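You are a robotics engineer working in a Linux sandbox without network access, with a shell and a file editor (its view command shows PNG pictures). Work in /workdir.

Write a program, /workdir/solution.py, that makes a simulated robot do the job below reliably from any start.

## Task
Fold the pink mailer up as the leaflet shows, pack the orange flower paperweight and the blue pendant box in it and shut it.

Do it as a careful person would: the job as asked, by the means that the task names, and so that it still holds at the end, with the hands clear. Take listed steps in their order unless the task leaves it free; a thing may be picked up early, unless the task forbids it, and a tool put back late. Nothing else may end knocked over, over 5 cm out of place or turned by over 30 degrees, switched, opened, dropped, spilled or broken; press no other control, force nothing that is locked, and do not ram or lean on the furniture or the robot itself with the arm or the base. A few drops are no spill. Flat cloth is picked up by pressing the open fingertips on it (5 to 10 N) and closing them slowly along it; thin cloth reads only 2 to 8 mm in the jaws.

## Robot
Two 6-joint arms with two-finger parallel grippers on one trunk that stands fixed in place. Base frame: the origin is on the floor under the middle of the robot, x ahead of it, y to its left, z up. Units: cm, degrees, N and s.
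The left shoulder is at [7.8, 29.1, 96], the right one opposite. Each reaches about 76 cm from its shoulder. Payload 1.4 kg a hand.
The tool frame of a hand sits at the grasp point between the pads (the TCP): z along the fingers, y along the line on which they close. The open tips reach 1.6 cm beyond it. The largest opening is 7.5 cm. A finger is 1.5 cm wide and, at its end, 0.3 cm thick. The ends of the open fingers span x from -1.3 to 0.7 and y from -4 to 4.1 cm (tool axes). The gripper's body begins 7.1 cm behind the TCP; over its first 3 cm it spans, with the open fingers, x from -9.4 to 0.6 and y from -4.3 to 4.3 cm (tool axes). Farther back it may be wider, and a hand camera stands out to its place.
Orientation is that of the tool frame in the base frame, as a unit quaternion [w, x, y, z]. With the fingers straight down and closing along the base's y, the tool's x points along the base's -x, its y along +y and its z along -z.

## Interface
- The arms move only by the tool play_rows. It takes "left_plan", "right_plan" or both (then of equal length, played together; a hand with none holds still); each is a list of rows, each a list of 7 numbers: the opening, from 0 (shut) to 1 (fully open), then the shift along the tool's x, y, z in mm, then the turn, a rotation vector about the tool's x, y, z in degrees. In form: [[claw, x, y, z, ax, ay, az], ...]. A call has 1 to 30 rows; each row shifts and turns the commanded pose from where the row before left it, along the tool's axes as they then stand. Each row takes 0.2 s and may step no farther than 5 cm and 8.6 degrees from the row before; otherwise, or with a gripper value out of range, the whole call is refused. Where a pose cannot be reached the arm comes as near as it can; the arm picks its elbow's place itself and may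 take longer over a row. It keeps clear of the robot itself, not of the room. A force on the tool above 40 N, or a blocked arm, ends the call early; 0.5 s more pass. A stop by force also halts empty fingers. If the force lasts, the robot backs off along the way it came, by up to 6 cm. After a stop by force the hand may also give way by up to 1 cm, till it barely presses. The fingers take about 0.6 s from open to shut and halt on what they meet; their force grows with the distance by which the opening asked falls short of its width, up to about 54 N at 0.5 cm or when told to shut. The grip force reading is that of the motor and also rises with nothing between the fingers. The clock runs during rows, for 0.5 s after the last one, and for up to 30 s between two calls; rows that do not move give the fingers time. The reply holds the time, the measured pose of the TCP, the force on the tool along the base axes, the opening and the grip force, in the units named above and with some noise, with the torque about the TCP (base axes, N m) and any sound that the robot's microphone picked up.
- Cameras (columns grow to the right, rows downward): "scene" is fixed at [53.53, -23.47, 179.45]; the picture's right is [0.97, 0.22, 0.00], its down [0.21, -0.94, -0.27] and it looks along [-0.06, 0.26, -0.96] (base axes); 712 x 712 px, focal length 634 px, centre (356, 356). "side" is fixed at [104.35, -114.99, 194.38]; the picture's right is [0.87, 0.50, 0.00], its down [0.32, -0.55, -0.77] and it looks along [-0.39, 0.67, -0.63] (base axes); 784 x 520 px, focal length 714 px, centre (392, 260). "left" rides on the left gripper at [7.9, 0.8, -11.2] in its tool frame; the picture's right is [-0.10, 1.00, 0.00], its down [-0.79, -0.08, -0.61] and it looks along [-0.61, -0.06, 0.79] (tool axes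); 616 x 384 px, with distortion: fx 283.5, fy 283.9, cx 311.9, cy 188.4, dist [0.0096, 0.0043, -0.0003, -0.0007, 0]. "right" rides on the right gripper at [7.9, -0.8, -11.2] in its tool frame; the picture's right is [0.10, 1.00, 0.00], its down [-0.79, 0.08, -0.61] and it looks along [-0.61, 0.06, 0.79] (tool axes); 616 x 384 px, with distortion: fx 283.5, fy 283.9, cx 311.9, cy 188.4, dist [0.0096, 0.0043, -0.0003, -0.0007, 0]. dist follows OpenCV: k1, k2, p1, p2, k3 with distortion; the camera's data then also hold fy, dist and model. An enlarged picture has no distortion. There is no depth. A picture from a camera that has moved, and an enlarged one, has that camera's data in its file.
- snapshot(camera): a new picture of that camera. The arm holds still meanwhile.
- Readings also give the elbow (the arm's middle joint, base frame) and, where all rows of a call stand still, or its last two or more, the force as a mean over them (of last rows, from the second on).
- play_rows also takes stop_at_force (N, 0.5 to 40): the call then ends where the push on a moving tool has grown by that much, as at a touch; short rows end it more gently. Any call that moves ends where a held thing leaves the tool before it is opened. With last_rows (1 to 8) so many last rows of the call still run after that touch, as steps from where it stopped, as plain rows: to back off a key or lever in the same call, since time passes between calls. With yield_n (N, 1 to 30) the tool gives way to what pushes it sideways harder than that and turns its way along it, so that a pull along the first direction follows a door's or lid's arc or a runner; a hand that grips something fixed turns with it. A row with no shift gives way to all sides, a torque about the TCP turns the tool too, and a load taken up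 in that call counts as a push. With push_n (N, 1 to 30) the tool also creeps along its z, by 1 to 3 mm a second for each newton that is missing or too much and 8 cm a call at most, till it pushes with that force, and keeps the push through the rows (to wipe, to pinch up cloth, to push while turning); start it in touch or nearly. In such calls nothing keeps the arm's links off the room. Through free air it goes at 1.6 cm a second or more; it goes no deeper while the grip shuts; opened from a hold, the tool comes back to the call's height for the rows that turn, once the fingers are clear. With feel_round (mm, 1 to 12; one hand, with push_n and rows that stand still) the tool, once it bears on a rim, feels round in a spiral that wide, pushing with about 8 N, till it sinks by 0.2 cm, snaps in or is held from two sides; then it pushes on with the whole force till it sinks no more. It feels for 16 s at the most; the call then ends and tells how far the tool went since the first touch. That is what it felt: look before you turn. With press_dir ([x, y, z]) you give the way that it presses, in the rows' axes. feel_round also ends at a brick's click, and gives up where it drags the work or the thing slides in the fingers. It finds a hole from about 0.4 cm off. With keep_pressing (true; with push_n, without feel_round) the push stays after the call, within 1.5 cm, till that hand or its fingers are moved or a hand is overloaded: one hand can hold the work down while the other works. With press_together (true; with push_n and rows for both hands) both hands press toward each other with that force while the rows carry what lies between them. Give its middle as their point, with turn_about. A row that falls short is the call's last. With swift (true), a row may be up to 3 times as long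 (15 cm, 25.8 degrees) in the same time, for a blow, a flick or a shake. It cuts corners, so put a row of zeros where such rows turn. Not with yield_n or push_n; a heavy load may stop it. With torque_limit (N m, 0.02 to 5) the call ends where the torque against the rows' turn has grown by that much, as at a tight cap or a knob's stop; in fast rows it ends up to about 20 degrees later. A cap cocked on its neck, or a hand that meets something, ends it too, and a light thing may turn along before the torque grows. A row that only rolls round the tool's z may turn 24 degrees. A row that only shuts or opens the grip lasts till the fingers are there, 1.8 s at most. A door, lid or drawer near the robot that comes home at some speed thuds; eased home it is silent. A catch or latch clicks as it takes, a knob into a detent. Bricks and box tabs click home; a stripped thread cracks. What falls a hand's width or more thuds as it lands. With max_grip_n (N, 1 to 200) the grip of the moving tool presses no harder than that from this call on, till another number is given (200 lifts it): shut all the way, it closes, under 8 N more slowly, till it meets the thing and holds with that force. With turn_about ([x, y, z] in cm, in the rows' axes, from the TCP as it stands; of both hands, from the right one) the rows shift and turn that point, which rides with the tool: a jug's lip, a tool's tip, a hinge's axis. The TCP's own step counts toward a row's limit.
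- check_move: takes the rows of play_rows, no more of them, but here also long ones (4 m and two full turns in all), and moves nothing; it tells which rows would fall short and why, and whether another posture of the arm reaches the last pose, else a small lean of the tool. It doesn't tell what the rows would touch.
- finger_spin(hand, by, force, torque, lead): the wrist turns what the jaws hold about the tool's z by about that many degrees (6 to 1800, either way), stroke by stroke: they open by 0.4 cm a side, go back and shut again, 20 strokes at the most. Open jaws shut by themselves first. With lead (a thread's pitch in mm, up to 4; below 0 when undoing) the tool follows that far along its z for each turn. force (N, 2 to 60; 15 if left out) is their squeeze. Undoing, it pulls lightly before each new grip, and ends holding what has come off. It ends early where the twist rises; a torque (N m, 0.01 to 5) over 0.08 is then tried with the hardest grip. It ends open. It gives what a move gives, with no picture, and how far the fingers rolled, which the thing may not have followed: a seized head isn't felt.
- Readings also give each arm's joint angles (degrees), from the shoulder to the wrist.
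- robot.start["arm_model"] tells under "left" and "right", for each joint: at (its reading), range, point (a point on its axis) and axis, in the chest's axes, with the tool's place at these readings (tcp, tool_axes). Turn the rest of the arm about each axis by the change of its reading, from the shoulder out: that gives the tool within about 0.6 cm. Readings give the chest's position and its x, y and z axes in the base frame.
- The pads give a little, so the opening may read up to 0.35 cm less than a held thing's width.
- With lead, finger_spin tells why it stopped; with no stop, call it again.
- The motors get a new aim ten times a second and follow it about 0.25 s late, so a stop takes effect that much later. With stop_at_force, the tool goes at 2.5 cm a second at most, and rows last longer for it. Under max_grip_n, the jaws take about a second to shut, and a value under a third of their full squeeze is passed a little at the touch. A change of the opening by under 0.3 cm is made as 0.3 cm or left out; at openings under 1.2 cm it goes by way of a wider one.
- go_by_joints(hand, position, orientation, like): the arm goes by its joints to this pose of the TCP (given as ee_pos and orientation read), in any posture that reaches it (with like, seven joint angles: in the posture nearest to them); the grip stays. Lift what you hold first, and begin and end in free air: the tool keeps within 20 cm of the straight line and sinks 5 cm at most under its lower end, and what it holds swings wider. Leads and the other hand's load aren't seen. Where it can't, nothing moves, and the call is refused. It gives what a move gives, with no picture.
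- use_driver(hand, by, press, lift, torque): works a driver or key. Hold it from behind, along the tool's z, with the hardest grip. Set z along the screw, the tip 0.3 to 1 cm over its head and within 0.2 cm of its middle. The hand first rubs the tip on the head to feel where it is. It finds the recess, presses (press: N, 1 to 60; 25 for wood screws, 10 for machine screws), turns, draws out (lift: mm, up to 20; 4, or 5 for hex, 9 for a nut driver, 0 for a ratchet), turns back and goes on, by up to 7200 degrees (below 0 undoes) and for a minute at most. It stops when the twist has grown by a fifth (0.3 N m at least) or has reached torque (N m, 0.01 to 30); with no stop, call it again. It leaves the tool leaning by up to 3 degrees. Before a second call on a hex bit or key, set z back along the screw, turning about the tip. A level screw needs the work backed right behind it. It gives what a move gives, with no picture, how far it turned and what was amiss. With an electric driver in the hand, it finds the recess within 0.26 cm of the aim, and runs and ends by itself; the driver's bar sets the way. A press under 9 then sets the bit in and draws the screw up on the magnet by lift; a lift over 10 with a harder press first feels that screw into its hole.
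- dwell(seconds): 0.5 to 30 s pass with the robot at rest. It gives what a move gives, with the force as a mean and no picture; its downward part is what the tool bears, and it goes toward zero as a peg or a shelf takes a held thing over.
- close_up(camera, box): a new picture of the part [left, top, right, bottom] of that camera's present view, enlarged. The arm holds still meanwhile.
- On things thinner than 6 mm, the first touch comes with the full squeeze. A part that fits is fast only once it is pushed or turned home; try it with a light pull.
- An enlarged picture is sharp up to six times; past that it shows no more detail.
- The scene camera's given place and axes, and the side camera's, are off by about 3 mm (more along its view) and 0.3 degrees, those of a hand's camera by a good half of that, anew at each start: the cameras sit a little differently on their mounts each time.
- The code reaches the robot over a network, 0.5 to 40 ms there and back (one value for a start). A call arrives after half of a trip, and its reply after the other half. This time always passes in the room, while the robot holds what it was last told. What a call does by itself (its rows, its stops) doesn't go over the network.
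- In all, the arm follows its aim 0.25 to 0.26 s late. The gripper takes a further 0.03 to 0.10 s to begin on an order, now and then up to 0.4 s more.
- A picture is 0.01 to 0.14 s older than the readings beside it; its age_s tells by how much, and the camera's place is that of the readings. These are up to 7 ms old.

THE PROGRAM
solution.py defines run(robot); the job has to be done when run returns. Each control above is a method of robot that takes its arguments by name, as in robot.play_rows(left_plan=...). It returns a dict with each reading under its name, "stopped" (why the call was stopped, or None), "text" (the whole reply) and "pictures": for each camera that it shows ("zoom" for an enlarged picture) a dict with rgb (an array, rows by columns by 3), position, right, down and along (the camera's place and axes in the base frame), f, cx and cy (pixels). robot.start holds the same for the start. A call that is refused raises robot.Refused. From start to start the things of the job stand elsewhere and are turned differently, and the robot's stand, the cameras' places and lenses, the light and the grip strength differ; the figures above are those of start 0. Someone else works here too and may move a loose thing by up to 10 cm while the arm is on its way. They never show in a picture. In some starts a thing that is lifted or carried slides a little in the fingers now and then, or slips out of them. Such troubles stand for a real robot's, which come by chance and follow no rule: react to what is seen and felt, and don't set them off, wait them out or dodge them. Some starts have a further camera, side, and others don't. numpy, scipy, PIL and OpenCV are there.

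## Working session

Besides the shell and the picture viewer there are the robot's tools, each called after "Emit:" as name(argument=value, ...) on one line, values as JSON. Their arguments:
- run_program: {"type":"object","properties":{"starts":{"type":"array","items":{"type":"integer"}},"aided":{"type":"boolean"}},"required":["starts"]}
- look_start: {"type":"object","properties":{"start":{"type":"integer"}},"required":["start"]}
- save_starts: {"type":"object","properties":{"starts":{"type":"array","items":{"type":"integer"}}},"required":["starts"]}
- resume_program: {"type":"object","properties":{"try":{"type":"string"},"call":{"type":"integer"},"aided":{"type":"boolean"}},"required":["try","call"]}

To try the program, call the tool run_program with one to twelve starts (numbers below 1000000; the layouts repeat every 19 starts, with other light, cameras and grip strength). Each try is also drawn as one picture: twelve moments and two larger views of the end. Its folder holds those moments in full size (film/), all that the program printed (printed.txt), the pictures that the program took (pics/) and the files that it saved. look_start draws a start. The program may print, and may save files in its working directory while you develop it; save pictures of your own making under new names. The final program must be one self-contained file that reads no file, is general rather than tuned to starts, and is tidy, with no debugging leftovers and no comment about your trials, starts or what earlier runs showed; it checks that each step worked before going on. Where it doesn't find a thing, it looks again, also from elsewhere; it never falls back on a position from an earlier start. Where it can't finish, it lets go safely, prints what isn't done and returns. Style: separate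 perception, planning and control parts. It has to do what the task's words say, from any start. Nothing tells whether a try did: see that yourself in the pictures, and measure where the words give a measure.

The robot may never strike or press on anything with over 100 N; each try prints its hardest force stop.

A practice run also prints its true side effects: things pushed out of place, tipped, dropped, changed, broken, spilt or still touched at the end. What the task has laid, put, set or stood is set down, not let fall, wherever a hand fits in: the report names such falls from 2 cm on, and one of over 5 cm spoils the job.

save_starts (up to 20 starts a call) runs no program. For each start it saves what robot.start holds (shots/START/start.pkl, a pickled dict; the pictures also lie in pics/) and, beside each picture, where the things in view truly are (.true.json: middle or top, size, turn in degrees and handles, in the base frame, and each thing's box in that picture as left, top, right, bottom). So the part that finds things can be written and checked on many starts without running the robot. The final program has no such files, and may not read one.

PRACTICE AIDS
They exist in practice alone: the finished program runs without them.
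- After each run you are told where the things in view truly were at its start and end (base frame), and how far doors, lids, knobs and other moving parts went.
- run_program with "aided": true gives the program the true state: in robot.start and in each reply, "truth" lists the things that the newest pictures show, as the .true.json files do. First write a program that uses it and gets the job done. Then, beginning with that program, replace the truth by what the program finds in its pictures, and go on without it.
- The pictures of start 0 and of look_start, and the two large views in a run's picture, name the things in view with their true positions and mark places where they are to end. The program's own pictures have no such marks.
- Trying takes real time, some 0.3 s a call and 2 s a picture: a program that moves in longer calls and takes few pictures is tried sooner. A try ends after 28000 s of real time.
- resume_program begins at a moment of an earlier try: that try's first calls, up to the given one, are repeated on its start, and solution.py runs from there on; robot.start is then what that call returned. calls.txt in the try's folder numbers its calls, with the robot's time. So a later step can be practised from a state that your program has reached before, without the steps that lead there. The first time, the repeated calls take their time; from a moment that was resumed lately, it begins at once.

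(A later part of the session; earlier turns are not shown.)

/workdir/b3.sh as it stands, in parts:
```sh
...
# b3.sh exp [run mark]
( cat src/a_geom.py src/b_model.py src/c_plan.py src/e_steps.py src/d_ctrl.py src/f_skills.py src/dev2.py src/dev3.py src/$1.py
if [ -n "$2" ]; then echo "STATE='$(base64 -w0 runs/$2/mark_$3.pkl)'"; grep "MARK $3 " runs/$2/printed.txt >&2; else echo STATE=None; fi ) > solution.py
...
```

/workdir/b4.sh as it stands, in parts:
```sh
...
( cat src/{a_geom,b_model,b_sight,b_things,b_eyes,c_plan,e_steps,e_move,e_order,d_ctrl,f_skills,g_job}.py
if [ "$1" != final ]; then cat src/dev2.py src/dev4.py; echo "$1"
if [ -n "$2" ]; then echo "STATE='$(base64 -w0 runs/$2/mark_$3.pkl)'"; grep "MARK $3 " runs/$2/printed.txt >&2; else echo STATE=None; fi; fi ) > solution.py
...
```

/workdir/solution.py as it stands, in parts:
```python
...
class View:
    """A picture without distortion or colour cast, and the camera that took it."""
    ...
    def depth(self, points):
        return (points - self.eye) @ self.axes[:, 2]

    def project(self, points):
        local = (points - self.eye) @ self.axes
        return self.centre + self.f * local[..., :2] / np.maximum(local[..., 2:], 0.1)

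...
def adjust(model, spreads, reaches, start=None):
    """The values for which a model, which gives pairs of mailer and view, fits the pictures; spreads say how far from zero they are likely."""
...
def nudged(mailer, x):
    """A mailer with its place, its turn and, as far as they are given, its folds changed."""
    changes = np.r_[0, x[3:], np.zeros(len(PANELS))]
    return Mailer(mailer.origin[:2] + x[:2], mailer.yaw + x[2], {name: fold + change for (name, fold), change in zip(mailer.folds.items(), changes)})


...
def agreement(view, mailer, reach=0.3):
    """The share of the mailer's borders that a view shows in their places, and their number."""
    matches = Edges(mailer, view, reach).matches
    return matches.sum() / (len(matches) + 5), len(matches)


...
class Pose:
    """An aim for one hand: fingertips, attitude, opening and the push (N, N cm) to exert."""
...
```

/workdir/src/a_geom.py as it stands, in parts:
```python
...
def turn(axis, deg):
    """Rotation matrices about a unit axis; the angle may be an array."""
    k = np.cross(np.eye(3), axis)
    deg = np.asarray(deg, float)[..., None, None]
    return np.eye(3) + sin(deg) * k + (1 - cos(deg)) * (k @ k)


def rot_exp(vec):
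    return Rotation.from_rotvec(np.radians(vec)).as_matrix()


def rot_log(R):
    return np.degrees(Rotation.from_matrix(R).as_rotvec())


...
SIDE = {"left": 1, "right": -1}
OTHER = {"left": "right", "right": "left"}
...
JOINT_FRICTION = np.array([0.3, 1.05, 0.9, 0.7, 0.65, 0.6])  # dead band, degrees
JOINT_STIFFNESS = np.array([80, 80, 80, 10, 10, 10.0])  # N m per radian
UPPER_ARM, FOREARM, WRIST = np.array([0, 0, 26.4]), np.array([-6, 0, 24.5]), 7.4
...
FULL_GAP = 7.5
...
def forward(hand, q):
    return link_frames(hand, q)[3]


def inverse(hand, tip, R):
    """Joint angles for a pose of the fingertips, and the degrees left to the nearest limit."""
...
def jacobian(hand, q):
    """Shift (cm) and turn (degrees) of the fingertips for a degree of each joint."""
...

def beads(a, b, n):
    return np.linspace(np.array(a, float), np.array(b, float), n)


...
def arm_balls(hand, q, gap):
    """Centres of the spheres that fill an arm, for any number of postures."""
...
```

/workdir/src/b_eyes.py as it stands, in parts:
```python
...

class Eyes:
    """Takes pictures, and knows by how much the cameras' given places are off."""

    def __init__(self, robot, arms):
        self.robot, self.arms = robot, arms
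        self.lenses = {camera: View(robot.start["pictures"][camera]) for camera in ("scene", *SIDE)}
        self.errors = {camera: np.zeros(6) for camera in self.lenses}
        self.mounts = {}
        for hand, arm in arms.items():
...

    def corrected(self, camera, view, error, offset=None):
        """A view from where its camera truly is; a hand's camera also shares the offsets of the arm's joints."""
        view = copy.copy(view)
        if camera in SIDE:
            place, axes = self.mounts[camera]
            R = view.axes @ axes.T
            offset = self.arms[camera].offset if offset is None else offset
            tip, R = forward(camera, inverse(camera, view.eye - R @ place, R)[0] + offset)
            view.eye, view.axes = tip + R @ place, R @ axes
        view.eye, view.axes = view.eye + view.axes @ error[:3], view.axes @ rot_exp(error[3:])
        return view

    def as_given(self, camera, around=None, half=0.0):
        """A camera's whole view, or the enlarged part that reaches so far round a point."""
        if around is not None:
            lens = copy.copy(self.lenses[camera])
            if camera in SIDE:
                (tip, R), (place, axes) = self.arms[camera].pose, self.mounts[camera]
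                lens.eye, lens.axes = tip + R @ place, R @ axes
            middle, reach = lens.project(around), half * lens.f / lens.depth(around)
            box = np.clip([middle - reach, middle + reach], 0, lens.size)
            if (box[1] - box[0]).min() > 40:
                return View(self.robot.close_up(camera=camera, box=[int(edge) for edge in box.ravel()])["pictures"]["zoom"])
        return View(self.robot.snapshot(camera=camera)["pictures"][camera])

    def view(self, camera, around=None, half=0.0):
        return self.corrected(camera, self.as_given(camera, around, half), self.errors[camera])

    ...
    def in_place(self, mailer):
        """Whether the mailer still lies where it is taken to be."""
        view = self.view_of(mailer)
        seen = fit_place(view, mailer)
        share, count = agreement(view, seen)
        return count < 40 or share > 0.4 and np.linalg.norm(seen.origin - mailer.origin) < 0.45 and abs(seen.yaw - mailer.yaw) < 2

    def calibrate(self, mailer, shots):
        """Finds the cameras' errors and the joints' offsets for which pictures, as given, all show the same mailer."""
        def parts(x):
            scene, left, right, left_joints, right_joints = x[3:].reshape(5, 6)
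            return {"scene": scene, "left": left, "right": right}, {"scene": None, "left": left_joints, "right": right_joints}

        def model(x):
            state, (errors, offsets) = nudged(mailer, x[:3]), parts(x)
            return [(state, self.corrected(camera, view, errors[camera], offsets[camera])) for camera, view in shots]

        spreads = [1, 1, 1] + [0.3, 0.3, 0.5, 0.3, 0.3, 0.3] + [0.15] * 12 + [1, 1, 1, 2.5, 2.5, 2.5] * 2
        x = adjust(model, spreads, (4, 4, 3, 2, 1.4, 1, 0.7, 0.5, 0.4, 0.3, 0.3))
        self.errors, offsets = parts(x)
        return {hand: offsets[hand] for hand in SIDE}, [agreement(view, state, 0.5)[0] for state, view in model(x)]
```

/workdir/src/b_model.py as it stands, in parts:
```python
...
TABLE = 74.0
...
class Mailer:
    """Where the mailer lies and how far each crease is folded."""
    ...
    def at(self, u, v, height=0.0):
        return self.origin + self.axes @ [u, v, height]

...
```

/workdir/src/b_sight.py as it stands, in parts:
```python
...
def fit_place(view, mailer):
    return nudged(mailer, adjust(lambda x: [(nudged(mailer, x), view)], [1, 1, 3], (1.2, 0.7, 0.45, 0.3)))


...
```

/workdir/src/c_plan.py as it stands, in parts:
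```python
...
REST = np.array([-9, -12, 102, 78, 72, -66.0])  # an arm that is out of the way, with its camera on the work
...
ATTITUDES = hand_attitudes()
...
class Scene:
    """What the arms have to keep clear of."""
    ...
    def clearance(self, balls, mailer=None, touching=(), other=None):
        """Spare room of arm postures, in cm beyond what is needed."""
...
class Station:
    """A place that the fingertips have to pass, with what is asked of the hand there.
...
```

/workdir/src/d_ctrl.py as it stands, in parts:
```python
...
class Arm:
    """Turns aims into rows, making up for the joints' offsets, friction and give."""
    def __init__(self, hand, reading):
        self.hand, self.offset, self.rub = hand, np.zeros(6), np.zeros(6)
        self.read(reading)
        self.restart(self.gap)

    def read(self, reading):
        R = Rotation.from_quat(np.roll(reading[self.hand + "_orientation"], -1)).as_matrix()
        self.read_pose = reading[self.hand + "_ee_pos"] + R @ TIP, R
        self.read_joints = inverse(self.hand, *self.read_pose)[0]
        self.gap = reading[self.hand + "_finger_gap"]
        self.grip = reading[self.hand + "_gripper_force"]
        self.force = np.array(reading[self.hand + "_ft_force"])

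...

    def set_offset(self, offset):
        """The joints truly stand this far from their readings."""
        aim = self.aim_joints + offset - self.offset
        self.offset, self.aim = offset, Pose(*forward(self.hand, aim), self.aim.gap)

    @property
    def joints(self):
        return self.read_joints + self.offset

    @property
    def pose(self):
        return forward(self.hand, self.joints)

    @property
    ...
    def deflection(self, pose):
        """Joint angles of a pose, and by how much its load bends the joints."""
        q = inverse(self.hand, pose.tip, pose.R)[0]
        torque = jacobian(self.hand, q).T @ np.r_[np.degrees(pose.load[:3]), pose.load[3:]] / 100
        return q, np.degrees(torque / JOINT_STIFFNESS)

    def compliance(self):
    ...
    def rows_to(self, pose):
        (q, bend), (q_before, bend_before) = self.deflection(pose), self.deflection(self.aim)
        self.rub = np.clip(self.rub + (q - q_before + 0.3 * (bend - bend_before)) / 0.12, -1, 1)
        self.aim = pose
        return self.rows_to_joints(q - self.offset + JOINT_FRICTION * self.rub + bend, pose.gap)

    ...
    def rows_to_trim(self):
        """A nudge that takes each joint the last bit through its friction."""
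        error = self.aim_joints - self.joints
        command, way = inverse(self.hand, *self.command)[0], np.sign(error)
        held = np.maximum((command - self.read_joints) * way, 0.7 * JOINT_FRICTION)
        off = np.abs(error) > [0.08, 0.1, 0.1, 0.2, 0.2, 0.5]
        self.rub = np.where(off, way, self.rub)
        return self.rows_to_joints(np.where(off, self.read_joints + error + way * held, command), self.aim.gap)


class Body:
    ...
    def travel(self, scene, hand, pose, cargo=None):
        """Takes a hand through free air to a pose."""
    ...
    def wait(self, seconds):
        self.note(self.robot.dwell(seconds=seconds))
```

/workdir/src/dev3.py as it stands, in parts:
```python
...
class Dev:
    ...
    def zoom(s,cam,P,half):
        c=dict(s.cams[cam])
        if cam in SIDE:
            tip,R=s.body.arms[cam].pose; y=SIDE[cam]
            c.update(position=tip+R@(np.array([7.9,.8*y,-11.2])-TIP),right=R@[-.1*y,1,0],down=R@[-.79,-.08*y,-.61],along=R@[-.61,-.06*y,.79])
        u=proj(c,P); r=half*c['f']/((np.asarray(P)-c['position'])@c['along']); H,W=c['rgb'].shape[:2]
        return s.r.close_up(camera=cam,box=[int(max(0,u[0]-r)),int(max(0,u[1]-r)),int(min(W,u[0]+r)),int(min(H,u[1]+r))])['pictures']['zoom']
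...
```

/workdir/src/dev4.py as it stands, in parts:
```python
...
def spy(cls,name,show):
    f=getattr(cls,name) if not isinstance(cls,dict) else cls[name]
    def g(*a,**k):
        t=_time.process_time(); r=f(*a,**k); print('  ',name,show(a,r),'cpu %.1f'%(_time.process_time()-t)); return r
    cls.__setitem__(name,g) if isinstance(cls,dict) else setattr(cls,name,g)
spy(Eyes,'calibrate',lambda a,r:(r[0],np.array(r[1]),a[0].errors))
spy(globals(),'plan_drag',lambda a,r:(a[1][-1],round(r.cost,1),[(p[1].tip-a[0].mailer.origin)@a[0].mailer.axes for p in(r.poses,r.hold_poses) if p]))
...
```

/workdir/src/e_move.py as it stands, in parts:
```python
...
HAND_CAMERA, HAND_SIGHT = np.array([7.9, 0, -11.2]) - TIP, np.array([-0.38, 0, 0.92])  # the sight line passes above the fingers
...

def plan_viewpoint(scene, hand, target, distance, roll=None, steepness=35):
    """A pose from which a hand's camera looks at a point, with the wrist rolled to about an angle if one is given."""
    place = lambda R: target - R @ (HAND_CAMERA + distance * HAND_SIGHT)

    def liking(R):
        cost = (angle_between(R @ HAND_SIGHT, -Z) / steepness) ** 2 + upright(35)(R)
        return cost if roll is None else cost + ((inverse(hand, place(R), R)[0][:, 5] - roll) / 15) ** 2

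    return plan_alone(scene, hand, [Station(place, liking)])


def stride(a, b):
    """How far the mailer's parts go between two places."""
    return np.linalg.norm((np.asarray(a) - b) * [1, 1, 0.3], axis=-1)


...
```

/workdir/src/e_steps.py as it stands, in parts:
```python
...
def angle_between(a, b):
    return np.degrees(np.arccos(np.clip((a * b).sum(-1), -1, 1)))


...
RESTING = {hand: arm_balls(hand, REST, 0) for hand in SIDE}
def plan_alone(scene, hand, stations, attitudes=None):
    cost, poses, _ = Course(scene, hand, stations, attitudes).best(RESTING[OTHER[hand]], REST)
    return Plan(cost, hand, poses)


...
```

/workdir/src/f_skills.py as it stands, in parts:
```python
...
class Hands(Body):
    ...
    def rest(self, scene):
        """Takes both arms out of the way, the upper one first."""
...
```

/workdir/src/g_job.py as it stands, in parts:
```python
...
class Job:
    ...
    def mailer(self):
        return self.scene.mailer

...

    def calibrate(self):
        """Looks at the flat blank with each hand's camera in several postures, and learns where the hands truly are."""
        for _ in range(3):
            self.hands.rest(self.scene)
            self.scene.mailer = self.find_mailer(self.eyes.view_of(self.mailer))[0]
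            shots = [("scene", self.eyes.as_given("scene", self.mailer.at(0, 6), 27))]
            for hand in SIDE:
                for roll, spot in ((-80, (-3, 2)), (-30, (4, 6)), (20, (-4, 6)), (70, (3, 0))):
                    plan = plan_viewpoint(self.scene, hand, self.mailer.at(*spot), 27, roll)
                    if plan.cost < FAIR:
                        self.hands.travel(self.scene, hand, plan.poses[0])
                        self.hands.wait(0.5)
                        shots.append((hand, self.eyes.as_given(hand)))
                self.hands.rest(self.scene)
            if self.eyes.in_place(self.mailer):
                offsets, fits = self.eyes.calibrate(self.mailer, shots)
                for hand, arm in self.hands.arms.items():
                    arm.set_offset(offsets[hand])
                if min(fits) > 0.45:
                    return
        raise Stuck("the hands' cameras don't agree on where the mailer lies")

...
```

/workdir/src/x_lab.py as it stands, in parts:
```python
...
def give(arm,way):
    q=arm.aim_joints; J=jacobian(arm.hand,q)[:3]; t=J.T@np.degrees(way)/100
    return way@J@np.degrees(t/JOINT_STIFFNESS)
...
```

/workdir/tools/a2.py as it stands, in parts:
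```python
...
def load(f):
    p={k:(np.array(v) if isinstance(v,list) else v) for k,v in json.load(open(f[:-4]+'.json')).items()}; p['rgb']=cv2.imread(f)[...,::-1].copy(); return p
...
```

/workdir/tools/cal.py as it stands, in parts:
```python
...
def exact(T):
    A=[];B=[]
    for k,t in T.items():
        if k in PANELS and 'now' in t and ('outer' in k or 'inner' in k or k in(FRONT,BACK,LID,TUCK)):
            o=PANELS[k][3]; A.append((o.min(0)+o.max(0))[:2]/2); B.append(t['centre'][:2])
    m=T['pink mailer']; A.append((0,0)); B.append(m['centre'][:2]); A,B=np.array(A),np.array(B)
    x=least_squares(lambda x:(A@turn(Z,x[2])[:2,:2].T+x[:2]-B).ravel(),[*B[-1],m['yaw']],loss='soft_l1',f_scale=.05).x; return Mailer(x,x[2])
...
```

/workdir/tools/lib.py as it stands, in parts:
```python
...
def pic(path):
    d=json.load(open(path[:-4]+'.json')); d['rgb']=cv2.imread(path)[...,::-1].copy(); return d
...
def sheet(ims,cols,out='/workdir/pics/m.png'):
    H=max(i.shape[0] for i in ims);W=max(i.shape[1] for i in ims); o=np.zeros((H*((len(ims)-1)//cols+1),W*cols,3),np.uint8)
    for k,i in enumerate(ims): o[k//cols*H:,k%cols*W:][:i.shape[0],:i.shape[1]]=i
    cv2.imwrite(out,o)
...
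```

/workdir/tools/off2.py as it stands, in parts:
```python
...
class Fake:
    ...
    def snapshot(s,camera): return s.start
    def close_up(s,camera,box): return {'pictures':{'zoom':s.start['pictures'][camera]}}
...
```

```bash
cd /workdir; python3 - <<'EOF'
import re
def sub(f,a,b,n=1):
    s=open(f).read(); assert s.count(a)>=1,(f,a); open(f,'w').write(s.replace(a,b) if n==0 else s.replace(a,b,n))
sub('src/a_geom.py','''def beads(a, b, n):''','''def give(hand, q, load):
    """The degrees by which the joints give way when the fingertips exert a push (N, N cm)."""
    return np.degrees(jacobian(hand, q).T @ np.r_[np.degrees(load[:3]), load[3:]] / 100 / JOINT_STIFFNESS)


class Misreading:
    """How an arm truly stands beside what its motors read: joints have offsets, links sag, and the trunk leans."""

    CHEST, LEAN = np.array([6, 0, 96]), turn(Y, -1)

    def __init__(self, hand, offset=np.zeros(6), shift=np.zeros(3)):
        self.hand, self.offset, self.shift = hand, offset, shift

    def sag(self, q):
        centre = forward(self.hand, q)[1] @ [-3, 0, -12]
        return 0.94 * give(self.hand, q, np.r_[-Z, np.cross(centre, -Z)]) + [0, 0.7, -0.1, 0, 0, 0]

    def true_pose(self, q):
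        tip, R = forward(self.hand, q + self.offset + self.sag(q))
        return self.CHEST + self.shift + self.LEAN @ (tip - self.CHEST), self.LEAN @ R

    def reading(self, tip, R):
        q = inverse(self.hand, self.CHEST + (tip - self.shift - self.CHEST) @ self.LEAN, self.LEAN.T @ R)[0] - self.offset
        return q - self.sag(q)


def beads(a, b, n):''')
sub('src/a_geom.py','''JOINT_STIFFNESS =''','''JOINT_PLAY = np.array([0.13, 0.07, 0.03, 0.04, 0.11, 0.07])  # by which a joint trails its motor, degrees
JOINT_STIFFNESS =''')
f='src/d_ctrl.py'
sub(f,"self.hand, self.offset, self.rub = hand, np.zeros(6), np.zeros(6)","self.hand, self.misreading = hand, Misreading(hand)\n        self.rub = np.zeros(6)  # where each joint is in its dead band, from -1 to 1")
sub(f,'''    def set_offset(self, offset):
        """The joints truly stand this far from their readings."""
        aim = self.aim_joints + offset - self.offset
        self.offset, self.aim = offset, Pose(*forward(self.hand, aim), self.aim.gap)

    @property
    def joints(self):
        return self.read_joints + self.offset

    @property
    def pose(self):
        return forward(self.hand, self.joints)
''','''    def learn(self, misreading):
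        aim = self.misreading.reading(self.aim.tip, self.aim.R)
        self.misreading, self.aim = misreading, Pose(*misreading.true_pose(aim), self.aim.gap)

    @property
    def joints(self):
        return self.read_joints - JOINT_PLAY * self.rub

    @property
    def pose(self):
        return self.misreading.true_pose(self.joints)
''')
sub(f,'''        """Joint angles of a pose, and by how much its load bends the joints."""
        q = inverse(self.hand, pose.tip, pose.R)[0]
        torque = jacobian(self.hand, q).T @ np.r_[np.degrees(pose.load[:3]), pose.load[3:]] / 100
        return q, np.degrees(torque / JOINT_STIFFNESS)
''','''        """The joints' readings at a pose, and by how much its load bends the joints."""
        q = self.misreading.reading(pose.tip, pose.R)
        return q, give(self.hand, q, pose.load)
''')
sub(f,"q - self.offset + JOINT_FRICTION * self.rub + bend","q + (JOINT_FRICTION + JOINT_PLAY) * self.rub + bend")
sub(f,"error = self.aim_joints - self.joints","error = self.misreading.reading(self.aim.tip, self.aim.R) - self.joints")
f='src/b_eyes.py'
s=open(f).read()
a=s.index("    def corrected("); b=s.index("    def as_given(")
s=s[:a]+'''    def corrected(self, camera, view, error, misreading=None):
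        """A view from where its camera truly is."""
        view = copy.copy(view)
        if camera in SIDE:
            (tip, R), (place, axes) = (misreading or self.arms[camera].misreading).true_pose(view.joints), self.mounts[camera]
            view.eye, view.axes = tip + R @ place, R @ axes
        view.eye, view.axes = view.eye + view.axes @ error[:3], view.axes @ rot_exp(error[3:])
        return view

'''+s[b:]
a=s.index("    def as_given("); b=s.index("    def view(")
s=s[:a]+'''    def window(self, camera, around, half):
        """The part of a camera's picture that reaches so far round a point."""
        lens = copy.copy(self.lenses[camera])
        if camera in SIDE:
            (tip, R), (place, axes) = self.arms[camera].pose, self.mounts[camera]
            lens.eye, lens.axes = tip + R @ place, R @ axes
        middle, reach = lens.project(around), half * lens.f / lens.depth(around)
        box = np.clip([middle - reach, middle + reach], 0, lens.size)
        return [int(edge) for edge in box.ravel()] if (box[1] - box[0]).min() > 40 else None

    def as_given(self, camera, around=None, half=0.0):
        """A camera's whole view, or an enlarged part of it."""
        box = half and self.window(camera, around, half)
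        view = View(self.robot.close_up(camera=camera, box=box)["pictures"]["zoom"] if box else self.robot.snapshot(camera=camera)["pictures"][camera])
        if camera in SIDE:
            place, axes = self.mounts[camera]
            R = view.axes @ axes.T
            view.joints = inverse(camera, view.eye - R @ place, R)[0] - JOINT_PLAY * self.arms[camera].rub
        return view

'''+s[b:]
a=s.index("    def calibrate(")
s=s[:a]+'''    def calibrate(self, mailer, shots):
        """Finds the cameras' errors and the arms' misreadings for which pictures, as given, all show the same mailer."""
        def parts(x):
            left, right = x[9:].reshape(2, 15)
            return ({"scene": x[3:9], "left": left[:6], "right": right[:6]},
                    {"scene": None, "left": Misreading("left", left[6:12], left[12:]), "right": Misreading("right", right[6:12], right[12:])})

        def model(x):
            state, (errors, misreadings) = nudged(mailer, x[:3]), parts(x)
            return [(state, self.corrected(camera, view, errors[camera], misreadings[camera])) for camera, view in shots]

        of_arm = [0.15, 0.15, 0.25, 0.15, 0.15, 0.15] + [0.4, 0.4, 0.4, 2.5, 2.5, 2.5] + [0.5, 0.3, 0.2]
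        x = adjust(model, [1, 1, 1] + [0.3, 0.3, 0.5, 0.3, 0.3, 0.3] + 2 * of_arm, (4, 4, 3, 2, 1.4, 1, 0.7, 0.5, 0.4, 0.3, 0.3))
        self.errors, misreadings = parts(x)
        for hand, arm in self.arms.items():
            arm.learn(misreadings[hand])
        return [agreement(view, state, 0.5)[0] for state, view in model(x)]
'''
open(f,'w').write(s)
sub('src/g_job.py','''            if self.eyes.in_place(self.mailer):
                offsets, fits = self.eyes.calibrate(self.mailer, shots)
                for hand, arm in self.hands.arms.items():
                    arm.set_offset(offsets[hand])
                if min(fits) > 0.45:
                    return
''','''            if self.eyes.in_place(self.mailer) and np.median(self.eyes.calibrate(self.mailer, shots)) > 0.6:
                return
''')
sub('src/dev4.py',"spy(Eyes,'calibrate',lambda a,r:(r[0],np.array(r[1]),a[0].errors))","spy(Eyes,'calibrate',lambda a,r:(np.array(r),a[0].errors,[np.r_[m.misreading.offset,m.misreading.shift] for m in a[0].arms.values()]))")
EOF
grep -n "calibrat" -A25 runs/082_start9/*.py 2>/dev/null | head -5; ls runs/082_start9; cat runs/082_start9/printed.txt | head -30; tail -32 solution.py
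```

```text
637:    def calibrate(self, mailer, shots):
638-        """Finds the cameras' errors and the joints' offsets for which pictures, as given, all show the same mailer."""
639-        def parts(x):
640-            scene, left, right, left_joints, right_joints = x[3:].reshape(5, 6)
641-            return {"scene": scene, "left": left, "right": right}, {"scene": None, "left": left_joints, "right": right_joints}
calls.txt
data.pkl
film
film.png
pics
printed.txt
solution.py
    view=self.view_of(mailer); seen=fit_place(view,mailer); print('   in_place',seen.place-mailer.place,'%.2f %d'%agreement(view,seen)); self.view_of=lambda m:view
    r=_inp0(self,mailer); del self.view_of; return r
_inp0=Eyes.in_place; Eyes.in_place=_inp
LOOKS,UNTIL,FROM=999,99,None
def prepare(job): pass
def run(robot):
    if STATE: job=restore(robot); job.looks=0
    else: job=DevJob(Counted(robot)); job.at=0
    if FROM is not None: job.at=FROM
    try:
        prepare(job)
        for k,(name,stage) in enumerate(job.stages()):
            if job.at<=k<=UNTIL: job.at=k; print('STAGE',name); stage()
    except Stuck as e: print('STUCK',e); job.hands.release()
    except Enough: pass
UNTIL=-1
def prepare(job):
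    job.scene=Scene(Mailer((40,0),-90),{}); job.survey(); m=job.mailer; rng=np.random.default_rng(1); log=[]
    job.eyes.as_given('scene',m.at(0,6),27)
    for hand in SIDE:
        n=0
        while n<18:
            R=m.axes@ATTITUDES[rng.integers(len(ATTITUDES))]
            if angle_between(R@HAND_SIGHT,-Z)>52: continue
            tip=m.at(rng.uniform(-7,7),rng.uniform(-3,10))-R@(HAND_CAMERA+rng.uniform(24,30)*HAND_SIGHT)
            q,sp=inverse(hand,tip,R)
            if sp<8 or tip[2]<79 or job.scene.clearance(arm_balls(hand,q,0),other=RESTING[OTHER[hand]])<2.5: continue
            job.hands.travel(job.scene,hand,Pose(tip,R,0)); job.hands.wait(.5); job.eyes.as_given(hand); n+=1
        job.hands.rest(job.scene)
    for hand in SIDE: job.eyes.view_of(m,hand)
    job.eyes.view('scene'); pickle.dump((job.eyes.mounts,job.hands.robot.T),open('data.pkl','wb'))
STATE=None
```

```bash
cd /workdir; pkill -f tools/maps.py; cat > tools/cal6.py <<'EOF'
import sys; sys.path.insert(0,'/workdir/tools')
from lib import *
D=pickle.load(open('/workdir/pics/cal.pkl','rb'))
exec(open('/workdir/tools/cal.py').read().split('out={}')[0].split('from lib import *')[1])
class A: pass
N=int(sys.argv[1])
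for run in ('082_start9','082_start3','082_start18'):
    mounts,T=pickle.load(open(f'/workdir/runs/{run}/data.pkl','rb')); m=exact(T)
    e=object.__new__(Eyes); e.mounts=mounts; e.arms={}
    P=sorted(glob.glob(f'/workdir/runs/{run}/pics/*_zoom.png'))[0]; sv=View(pic(P)); shots=[('scene',sv)]; allv={}
    for hand in SIDE:
        a=A(); a.misreading=Misreading(hand); a.learn=lambda mm,a=a:setattr(a,'misreading',mm); e.arms[hand]=a
        views=[View(pic(p)) for p in sorted(glob.glob(f'/workdir/runs/{run}/pics/*_{hand}.png'))[1:]]; prev=REST
        for v,(q,*_) in zip(views,D[run,hand]): v.joints=q-JOINT_PLAY*np.clip((q-prev)/3,-1,1); prev=q
        Q=np.array([v.joints for v in views]); pick=[int(np.linalg.norm(Q-Q.mean(0),axis=1).argmin())]
        while len(pick)<N: pick.append(int(np.linalg.norm(Q[:,None]-Q[pick],axis=-1).min(1).argmax()))
        shots+=[(hand,views[k]) for k in pick]; allv[hand]=views
    m0=fit_place(sv,m); t=time.time(); fits=e.calibrate(m0,shots); m1=fit_place(e.corrected('scene',sv,e.errors['scene']),m0)
    print(run,'cpu %.0f'%(time.time()-t),'place err',m0.place-m.place,m1.place-m.place,np.array(fits),e.errors['scene'])
    for hand in SIDE:
        E=[]
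        for v,(q,off,x,H) in zip(allv[hand],D[run,hand]):
            tip,R=forward(hand,q+off); tip,R=tip+x[:3],rot_exp(x[3:])@R
            t2,R2=e.arms[hand].misreading.true_pose(v.joints)
            E.append(np.r_[(t2-m1.origin)@m1.axes-(tip-m.origin)@m.axes,rot_log(m1.axes.T@R2@R.T@m.axes)])
        E=np.array(E); mm=e.arms[hand].misreading; print('  ',hand,'mean',E.mean(0),'sd',E.std(0),mm.offset,mm.shift,e.errors[hand])
EOF
timeout 280 python3 tools/cal6.py 4 > /tmp/a & timeout 280 python3 tools/cal6.py 7 >/tmp/b; wait; cat /tmp/a /tmp/b
```

```text
082_start9 cpu 9 place err [-0.02  0.15 -0.08] [-0.16  0.04  0.02] [0.88 0.74 0.76 0.77 0.76 0.77 0.8  0.66 0.75] [-0.12 -0.05  0.41 -0.04 -0.   -0.11]
   left mean [ 0.01 -0.13  0.14  0.13 -0.03  0.01] sd [0.12 0.09 0.06 0.15 0.23 0.12] [-0.09 -0.28  0.06  1.41  0.44 -4.24] [ 0.47 -0.48 -0.03] [-0.01 -0.01  0.21 -0.09  0.06  0.07]
   right mean [ 0.15 -0.19  0.34 -0.02 -0.02 -0.04] sd [0.08 0.11 0.06 0.17 0.2  0.18] [-0.05 -0.32 -0.01  1.64  1.75 -0.17] [-0.03  0.47  0.02] [ 0.01 -0.13  0.38 -0.01  0.04  0.03]
082_start3 cpu 9 place err [ 0.58  0.05 -0.06] [ 0.09 -0.18 -0.16] [0.84 0.78 0.71 0.77 0.8  0.74 0.72 0.71 0.86] [ 0.1   0.17  0.97 -0.17 -0.03 -0.05]
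   left mean [-0.03 -0.11  0.08  0.29  0.22 -0.05] sd [0.15 0.11 0.1  0.19 0.23 0.11] [-0.04 -0.26  0.08  0.54 -0.33  2.34] [ 0.36  0.05 -0.03] [-0.04 -0.03  0.26 -0.06 -0.15 -0.11]
   right mean [-0.29  0.33 -0.53  0.06 -0.06  0.16] sd [0.15 0.11 0.16 0.14 0.18 0.29] [ 0.13  0.28 -0.15 -0.73  0.84  0.72] [-0.09  0.07 -0.21] [ 0.04  0.22 -0.66 -0.17  0.1   0.07]
082_start18 cpu 9 place err [-0.51 -0.2   0.14] [0.31 0.16 0.12] [0.91 0.75 0.73 0.87 0.83 0.76 0.76 0.77 0.79] [ 0.16 -0.18  1.08  0.33  0.11 -0.02]
   left mean [-0.    0.3  -0.41  0.12 -0.06 -0.03] sd [0.21 0.14 0.15 0.31 0.21 0.09] [-0.41 -0.18  0.74 -2.12 -0.46 -0.08] [-0.08  0.14  0.31] [ 0.2  -0.01 -0.43 -0.03  0.22  0.11]
   right mean [ 0.36 -0.09  0.26  0.18  0.31  0.11] sd [0.25 0.19 0.18 0.12 0.25 0.2 ] [-0.28  0.5  -0.66 -2.73 -0.6   0.86] [-0.91 -0.27  0.09] [ 0.23 -0.11  0.45  0.06  0.03 -0.04]
082_start9 cpu 14 place err [-0.02  0.15 -0.08] [-0.16  0.06 -0.08] [0.88 0.74 0.76 0.77 0.77 0.72 0.81 0.78 0.75 0.81 0.66 0.76 0.77 0.77 0.79] [-0.14 -0.07  0.42 -0.03  0.   -0.01]
   left mean [ 0.05 -0.13  0.11  0.09  0.02  0.01] sd [0.12 0.1  0.07 0.15 0.24 0.12] [-0.07 -0.32 -0.3   1.88  0.47 -4.34] [ 0.44 -0.49 -0.22] [-0.    0.03  0.2  -0.05  0.07  0.08]
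   right mean [ 0.11 -0.16  0.24  0.13 -0.   -0.09] sd [0.08 0.1  0.06 0.12 0.13 0.17] [ 0.14 -0.41  0.12  1.51  2.04  0.09] [ 0.07  0.48 -0.12] [ 0.02 -0.14  0.3  -0.04  0.01  0.01]
082_start3 cpu 14 place err [ 0.58  0.05 -0.06] [ 0.12  0.01 -0.19] [0.84 0.76 0.7  0.76 0.76 0.74 0.72 0.83 0.65 0.73 0.68 0.86 0.77 0.75 0.8 ] [ 0.04  0.16  1.02 -0.17 -0.09 -0.01]
   left mean [-0.04 -0.04  0.12  0.09  0.11 -0.01] sd [0.15 0.11 0.08 0.2  0.22 0.11] [-0.07 -0.19 -0.19  0.82 -0.57  2.32] [ 0.42  0.33 -0.05] [-0.04 -0.02  0.2  -0.03 -0.06 -0.04]
   right mean [ 0.08 -0.05 -0.04  0.05  0.17  0.12] sd [0.15 0.11 0.13 0.15 0.15 0.28] [ 0.15  0.04 -0.16 -0.58  0.7   0.92] [-0.2  -0.29  0.07] [-0.03 -0.04  0.04 -0.18  0.24  0.19]
082_start18 cpu 12 place err [-0.51 -0.2   0.14] [0.29 0.13 0.03] [0.91 0.74 0.73 0.87 0.83 0.81 0.78 0.71 0.74 0.75 0.77 0.79 0.75 0.7  0.82] [ 0.14 -0.17  1.06  0.32  0.11  0.07]
   left mean [ 0.03  0.3  -0.39  0.09 -0.02 -0.03] sd [0.22 0.13 0.14 0.3  0.19 0.09] [-0.3  -0.08  0.55 -2.02 -0.4  -0.07] [-0.15  0.15  0.33] [ 0.19 -0.01 -0.45 -0.01  0.17  0.08]
   right mean [ 0.3  -0.15  0.3   0.09  0.1   0.02] sd [0.2  0.19 0.19 0.09 0.18 0.2 ] [-0.03  0.49 -0.6  -2.56 -0.33  1.25] [-0.77 -0.28  0.2 ] [ 0.24 -0.15  0.45 -0.06  0.06 -0.01]
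```

```bash
cd /workdir; ls runs/082_start18/pics | head -8;  ls runs/082_start18/pics | tail -8; python3 - <<'EOF'
import sys; sys.path.insert(0,'/workdir/tools')
from lib import *
ims=[]
for s in (9,18):
    d=pickle.load(open(f'shots/{s}/start.pkl','rb'))
    for h in SIDE: ims.append(d['pictures'][h]['rgb'][...,::-1])
for p in sorted(glob.glob('runs/082_start18/pics/*zoom.png'))[-2:]: im=cv2.imread(p); ims.append(cv2.resize(im,None,fx=384/im.shape[0],fy=384/im.shape[0]))
sheet(ims,2)
EOF
```

```text
000_left.json
000_left.png
000_right.json
000_right.png
000_scene.json
000_scene.png
000_side.json
000_side.png
137_right.json
137_right.png
140_zoom.json
140_zoom.png
141_zoom.json
141_zoom.png
142_scene.json
142_scene.png
```

View /workdir/pics/m.png

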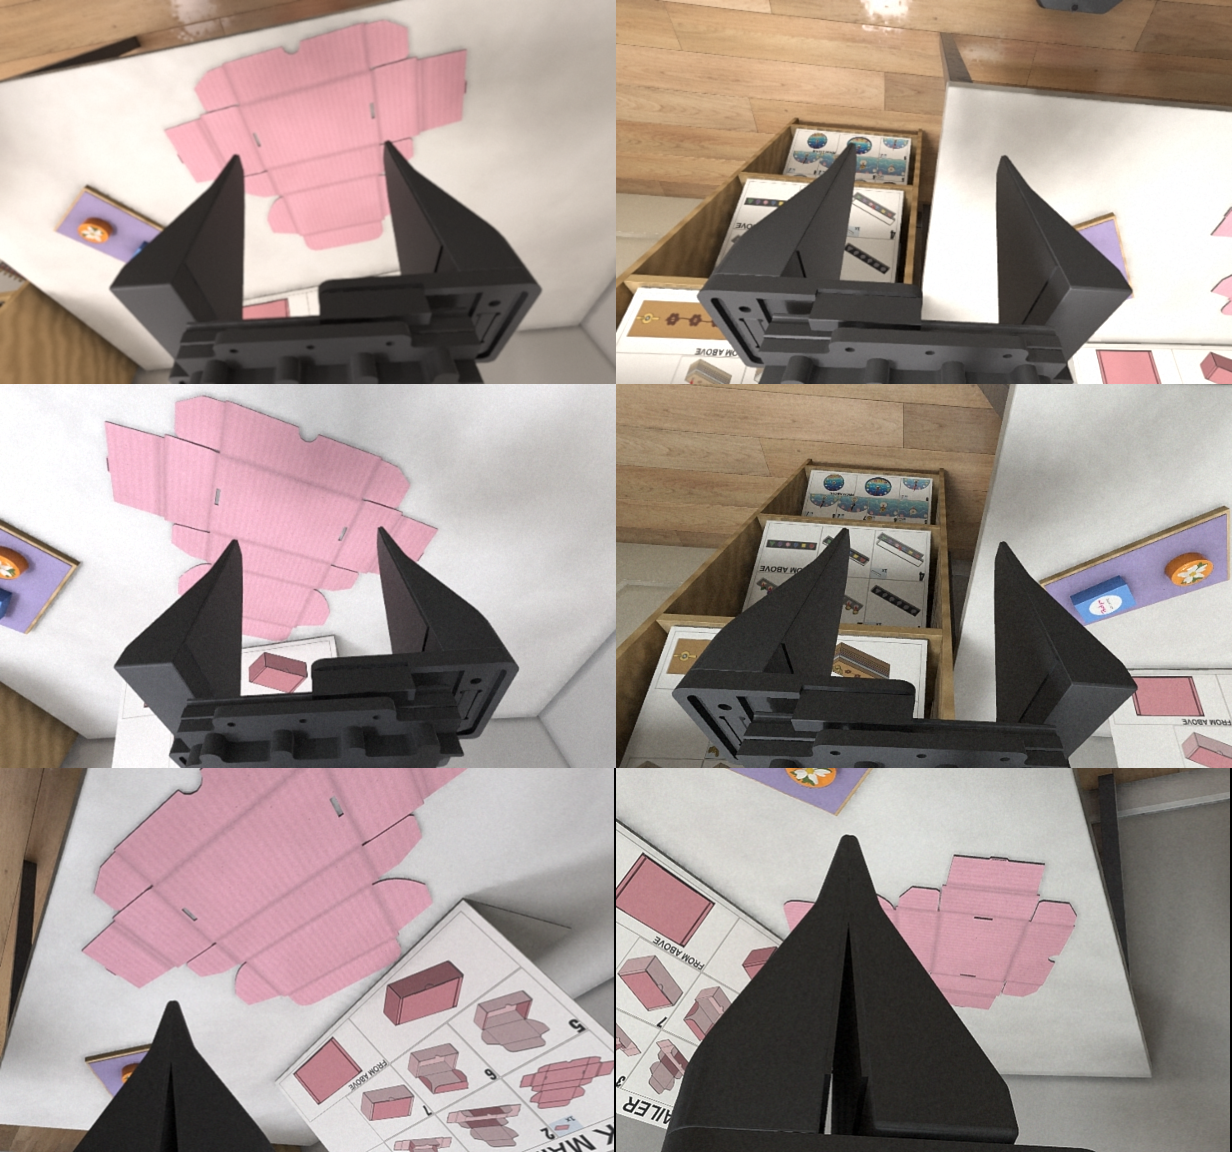

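```bash
cd /workdir; ls shots | tr '\n' ' '; cat > /tmp/t.py <<'EOF'
import sys; sys.path.insert(0,'/workdir/tools')
from lib import *
def see_fingertips(view, tip, R):
    """Where a hand's camera shows the ends of its open fingers, or None."""
    pixels = []
    for s in (1, -1):
        u, v = np.int32(view.project(tip + R @ [0.5, s * (FULL_GAP / 2 + 0.15), 0]))
        window = view.bright[v - 16:v + 30, u - 20:u + 21]
        dark, light = np.percentile(window[-5:], 15), np.median(window[:4])
        cover = np.clip((0.75 * light + 0.25 * dark - window) / (0.5 * (light - dark)), 0, 1)
        widths = cover.sum(1)
        if light < 2.2 * dark or widths[:3].max() > 1:
            return None
        end = np.interp(2.5, np.maximum.accumulate(widths), np.arange(len(widths)))
        middles = cover @ np.arange(41) / np.maximum(widths, 0.1)
        pixels.append([u - 20 + np.interp(end + np.arange(2, 7), np.arange(len(widths)), middles).mean(), v - 16 + end])
    return np.array(pixels)
out={'left':[],'right':[]}
for s in sorted(map(int,os.listdir('shots'))):
    d=pickle.load(open(f'shots/{s}/start.pkl','rb'))
    for h in SIDE:
        v=View(d['pictures'][h]); a=Arm(h,d); tip,R=a.read_pose; p=see_fingertips(v,tip,R)
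        if p is None: print(s,h,None); continue
        P=np.array([tip+R@[.5,k*3.9,0] for k in(1,-1)])
        x=least_squares(lambda x:(v.project(P-v.axes@x)-p).ravel(),np.zeros(3)); print(s,h,a.gap,round(v.f,1),x.x,x.fun); out[h].append(x.x)
for h in out: print(h,np.mean(out[h],0),np.std(out[h],0))
EOF
timeout 200 python3 /tmp/t.py
```

```text
0 1 10 11 12 13 14 15 16 17 18 2 3 4 5 6 7 8 9 0 left 7.51 283.5 [-0.04  0.22  0.48] [ 0.04  0.44 -0.04 -0.46]
0 right 7.51 283.5 [-0.09  0.02  0.57] [-0.01  0.13  0.01 -0.13]
1 left 7.5 283.5 [ 0.13 -0.    0.74] [-0.02 -0.17  0.02  0.18]
1 right 7.5 283.5 [ 0.26 -0.02  0.02] [ 0.01 -0.14 -0.01  0.13]
2 left 7.49 283.5 [0.09 0.21 0.55] [-0.02 -0.22  0.02  0.23]
2 right 7.49 283.5 [0.16 0.13 0.05] [ 0.03 -0.33 -0.03  0.32]
3 left 7.49 283.5 [ 0.16  0.57 -0.38] [ 0.3   3.51 -0.31 -3.61]
3 right None
4 left 7.5 283.5 [-0.11  0.17  0.19] [ 0.    0.03 -0.   -0.03]
4 right None
5 left 7.51 283.5 [-0.01  0.19  0.37] [ 0.02  0.23 -0.02 -0.23]
5 right None
6 left 7.5 283.5 [ 0.02 -0.08  0.36] [ 0.01  0.09 -0.01 -0.09]
6 right 7.5 283.5 [0.06 0.06 0.29] [-0.03  0.33  0.03 -0.32]
7 left 7.5 283.5 [0.01 0.07 0.11] [ 0.    0.04 -0.   -0.04]
7 right None
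8 left 7.49 283.5 [ 0.02 -0.02  0.36] [-0.02 -0.19  0.02  0.19]
8 right 7.49 283.5 [0.09 0.19 0.33] [-0.02  0.22  0.02 -0.21]
9 left 7.5 283.5 [-0.01  0.22  0.42] [ 0.05  0.55 -0.05 -0.57]
9 right None
10 left 7.5 283.5 [0.04 0.07 0.34] [-0.02 -0.26  0.02  0.27]
10 right 7.5 283.5 [-0.01  0.29  0.22] [-0.15  1.79  0.15 -1.74]
11 left 7.5 283.5 [0.06 0.05 0.55] [-0.01 -0.12  0.01  0.12]
11 right None
12 left 7.51 283.5 [0.07 0.23 0.71] [-0.   -0.01  0.    0.01]
12 right None
13 left 7.5 283.5 [ 0.08 -0.02  0.47] [ 0.01  0.11 -0.01 -0.12]
13 right 7.5 283.5 [-0.05  0.29  0.54] [-0.02  0.23  0.02 -0.23]
14 left 7.5 283.5 [-0.01 -0.    0.59] [ 0.02  0.19 -0.02 -0.2 ]
14 right 7.5 283.5 [-0.08  0.11  0.15] [-0.02  0.25  0.02 -0.24]
15 left 7.49 283.5 [0.09 0.36 0.5 ] [ 0.    0.03 -0.   -0.03]
15 right 7.49 283.5 [ 0.17 -0.19 -0.34] [-0.05  0.62  0.05 -0.6 ]
16 left 7.5 283.5 [ 0.03 -0.14  0.61] [-0.01 -0.08  0.01  0.08]
16 right None
17 left 7.5 283.5 [-0.2   0.03  0.23] [ 0.02  0.24 -0.02 -0.25]
17 right None
18 left 7.5 283.5 [ 0.3   0.21 -0.11] [-0.02 -0.23  0.02  0.24]
18 right None
left [0.04 0.12 0.37] [0.1  0.16 0.27]
right [0.06 0.1  0.2 ] [0.11 0.15 0.26]
```

```bash
cd /workdir; cat > /tmp/ed.py <<'EOF'
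def sub(f,a,b,n=1):
    s=open(f).read(); assert s.count(a)>=1,(f,a); open(f,'w').write(s.replace(a,b) if n==0 else s.replace(a,b,n))
def between(f,a,b,new):
    s=open(f).read(); i=s.index(a); j=s.index(b,i+1) if b else len(s); open(f,'w').write(s[:i]+new+s[j:])
EOF
cp /tmp/ed.py tools/ed.py; python3 - <<'EOF'
import sys; sys.path.insert(0,'tools')
from ed import *
f='src/b_eyes.py'
sub(f,'''class Eyes:''','''FINGER_ENDS = np.array([(0.6, 3.82, 0.05), (0.6, -3.82, 0.05)])  # of open fingers, as the hand's camera sees them


def find_finger_end(view, near):
    """The pixel at which a dark finger ends against something light; not a number where there is no such end."""
    u, v = np.int32(near)
    window = view.bright[v - 16:v + 30, u - 20:u + 21]
    dark, light = np.percentile(window[-5:], 15), np.median(window[:4])
    cover = np.clip((0.75 * light + 0.25 * dark - window) / max(0.5 * (light - dark), 0.01), 0, 1)
    widths, rows = cover.sum(1), np.arange(len(cover))
    if light < 2.2 * dark or widths[:3].max() > 1:
        return np.full(2, np.nan)
    end = np.interp(2.5, np.maximum.accumulate(widths), rows)
    middles = cover @ np.arange(41) / np.maximum(widths, 0.1)
    return np.array([u - 20 + np.interp(end + np.arange(2, 7), rows, middles).mean(), v - 16 + end])


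class Eyes:''')
between(f,"    def calibrate(",None,'''    def mounting_error(self, hand, views):
        """How far a hand's camera sits from its given place, by where it sees the open fingers, and how unsure that is."""
        (place, axes), lens = self.mounts[hand], self.lenses[hand]
        ends = (FINGER_ENDS - place) @ axes
        pixels = lambda shift: lens.centre + lens.f * (ends - shift)[:, :2] / (ends - shift)[:, 2:]
        seen = np.array([[find_finger_end(view, near) for near in pixels(0)] for view in views]).reshape(-1, 2, 2)
        if np.isfinite(seen).sum(0).min() < 2:
            return np.zeros(3), 0.2
        return least_squares(lambda shift: (pixels(shift) - np.nanmedian(seen, 0)).ravel(), np.zeros(3)).x, 0.04

    def calibrate(self, mailer, shots):
        """Finds the cameras' errors and the arms' misreadings for which pictures, as given, all show the same mailer."""
        mounts = {hand: self.mounting_error(hand, [view for camera, view in shots if camera == hand]) for hand in SIDE}

        def parts(x):
            errors, misreadings = {"scene": x[3:9]}, {"scene": None}
            for hand, values in zip(SIDE, x[9:].reshape(2, 15)):
                errors[hand], misreadings[hand] = values[:6] + np.r_[mounts[hand][0], 0, 0, 0], Misreading(hand, values[6:12], values[12:])
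            return errors, misreadings

        def model(x):
            state, (errors, misreadings) = nudged(mailer, x[:3]), parts(x)
            return [(state, self.corrected(camera, view, errors[camera], misreadings[camera])) for camera, view in shots]

        spreads = [1, 1, 1, 0.3, 0.3, 0.5, 0.3, 0.3, 0.3]
        for hand in SIDE:
            spreads += [mounts[hand][1]] * 3 + [0.17] * 3 + [0.4] * 3 + [2.5] * 3 + [0.4, 0.3, 0.2]
        x = adjust(model, spreads, (4, 4, 3, 2, 1.4, 1, 0.7, 0.5, 0.4, 0.3, 0.3))
        self.errors, misreadings = parts(x)
        for hand, arm in self.arms.items():
            arm.learn(misreadings[hand])
        return [agreement(view, state, 0.5)[0] for state, view in model(x)]
''')
f='src/e_move.py'
between(f,"def plan_viewpoint(","def stride(",'''def plan_viewpoint(scene, hand, target, distance):
    """A pose from which a hand's camera looks steeply down on a point."""
    place = lambda R: target - R @ (HAND_CAMERA + distance * HAND_SIGHT)
    liking = lambda R: (angle_between(R @ HAND_SIGHT, -Z) / 6) ** 2
    return plan_alone(scene, hand, [Station(place, liking, FULL_GAP)])


def plan_tour(scene, hand, count=7):
    """Poses, as unlike each other as can be, from which a hand's camera sees the flat blank."""
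    R = ATTITUDES[angle_between(ATTITUDES @ HAND_SIGHT, -Z) < 48]
    tips = scene.mailer.at(0, 3) + np.random.default_rng(0).uniform(-5, 5, (len(R), 3)) * [1, 1, 0] - R @ (HAND_CAMERA + 28 * HAND_SIGHT)
    q, spare = inverse(hand, tips, R)
    room = scene.clearance(arm_balls(hand, q, FULL_GAP), other=RESTING[OTHER[hand]])
    q = q[(spare > 9) & (room > 2.5) & (tips[:, 2] > TABLE + 8)]
    postures = [REST]
    while len(postures) <= min(count, len(q)):
        postures.append(q[np.linalg.norm(q[:, None] - postures, axis=-1).min(1).argmax()])
    return [Pose(*forward(hand, posture), FULL_GAP) for posture in sorted(postures[1:], key=lambda posture: -posture[5])]


''')
f='src/g_job.py'
between(f,"                for roll, spot in","                self.hands.rest(self.scene)\n            if self.eyes.in_place",'''                for pose in plan_tour(self.scene, hand):
                    self.hands.travel(self.scene, hand, pose)
                    self.hands.wait(0.5)
                    shots.append((hand, self.eyes.as_given(hand)))
''')
EOF
cat > /tmp/t.py <<'EOF'
import sys; sys.path.insert(0,'/workdir/tools')
from lib import *
L=pickle.load(open('/workdir/pics/layouts.pkl','rb'))
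for s in L:
    o,yaw,b,leaf,tab,items=L[s]; sc=Scene(Mailer(o,yaw),{}); t=time.time()
    print(s,o[:2],round(yaw),[len(plan_tour(sc,h)) for h in SIDE],[np.ptp([inverse(h,p.tip,p.R)[0] for p in plan_tour(sc,h)],0).round() for h in SIDE])
EOF
timeout 200 python3 /tmp/t.py
```

```text
0 [38.74 13.57] -58 [7, 7] [array([ 79.,  57.,  97., 127.,  90., 208.]), array([ 41.,  41.,  78.,  93.,  85., 201.])]
1 [38.35  5.78] -64 [7, 7] [array([ 71.,  43.,  92., 109., 102., 212.]), array([ 61.,  47.,  96., 119., 104., 212.])]
2 [32.61 17.43] -14 [7, 7] [array([ 88.,  67.,  70.,  62.,  88., 208.]), array([ 33.,  39.,  66.,  63.,  58., 201.])]
3 [41.7  17.94] -62 [7, 7] [array([ 84.,  48., 106., 136., 107., 204.]), array([ 42.,  32.,  67.,  60.,  90., 211.])]
4 [32.55 10.58] -63 [7, 7] [array([ 84.,  69.,  86.,  98.,  94., 189.]), array([ 44.,  47.,  99., 102.,  77., 168.])]
5 [35.11 20.38] -127 [7, 7] [array([ 91.,  68.,  84.,  92., 102., 211.]), array([ 49.,  40.,  75.,  76.,  94., 202.])]
6 [38.54 16.44] -103 [7, 7] [array([ 79.,  57.,  97., 126.,  90., 208.]), array([ 40.,  43.,  77.,  87.,  85., 201.])]
7 [48.86 22.32] -105 [7, 7] [array([ 75.,  54., 117., 128., 101., 212.]), array([ 35.,  37.,  70.,  72.,  94., 212.])]
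8 [32.41 13.86] -73 [7, 7] [array([ 88.,  65.,  92.,  81.,  95., 195.]), array([ 46.,  40.,  88.,  96.,  78., 198.])]
9 [41.85 21.46] -86 [7, 7] [array([ 82.,  67.,  86.,  81., 118., 209.]), array([ 41.,  28.,  59.,  59.,  90., 208.])]
10 [26.7 -7.2] -59 [7, 7] [array([ 48.,  55.,  76.,  95.,  71., 213.]), array([ 72.,  57.,  74.,  63.,  70., 199.])]
11 [30.48 11.65] -20 [7, 7] [array([ 86.,  51.,  72.,  70.,  71., 196.]), array([ 45.,  37.,  98., 105.,  63., 198.])]
12 [32.42 11.41] -57 [7, 7] [array([ 87.,  68.,  96.,  83.,  95., 199.]), array([ 44.,  35.,  91.,  94.,  79., 207.])]
13 [37.44 20.51] -64 [7, 7] [array([ 93.,  61.,  81., 109., 108., 194.]), array([ 32.,  28.,  61.,  58.,  81., 208.])]
14 [22.63  9.07] -50 [7, 7] [array([ 75.,  62.,  57.,  48.,  71., 192.]), array([ 51.,  40.,  95.,  86.,  62., 203.])]
15 [30.56 13.02] -18 [7, 7] [array([ 87.,  66.,  76.,  79.,  85., 212.]), array([ 43.,  39.,  76.,  78.,  70., 211.])]
16 [27.09 10.24] -46 [7, 7] [array([ 84.,  56.,  66.,  64.,  78., 197.]), array([ 47.,  41.,  84.,  77.,  76., 216.])]
17 [38.09  9.63] -7 [7, 7] [array([ 87.,  74., 100.,  86.,  99., 211.]), array([ 47.,  43.,  87.,  99.,  93., 197.])]
18 [45.97 23.56] -114 [7, 7] [array([ 81.,  64.,  99., 126., 109., 209.]), array([ 37.,  28.,  48.,  43.,  95., 204.])]
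```

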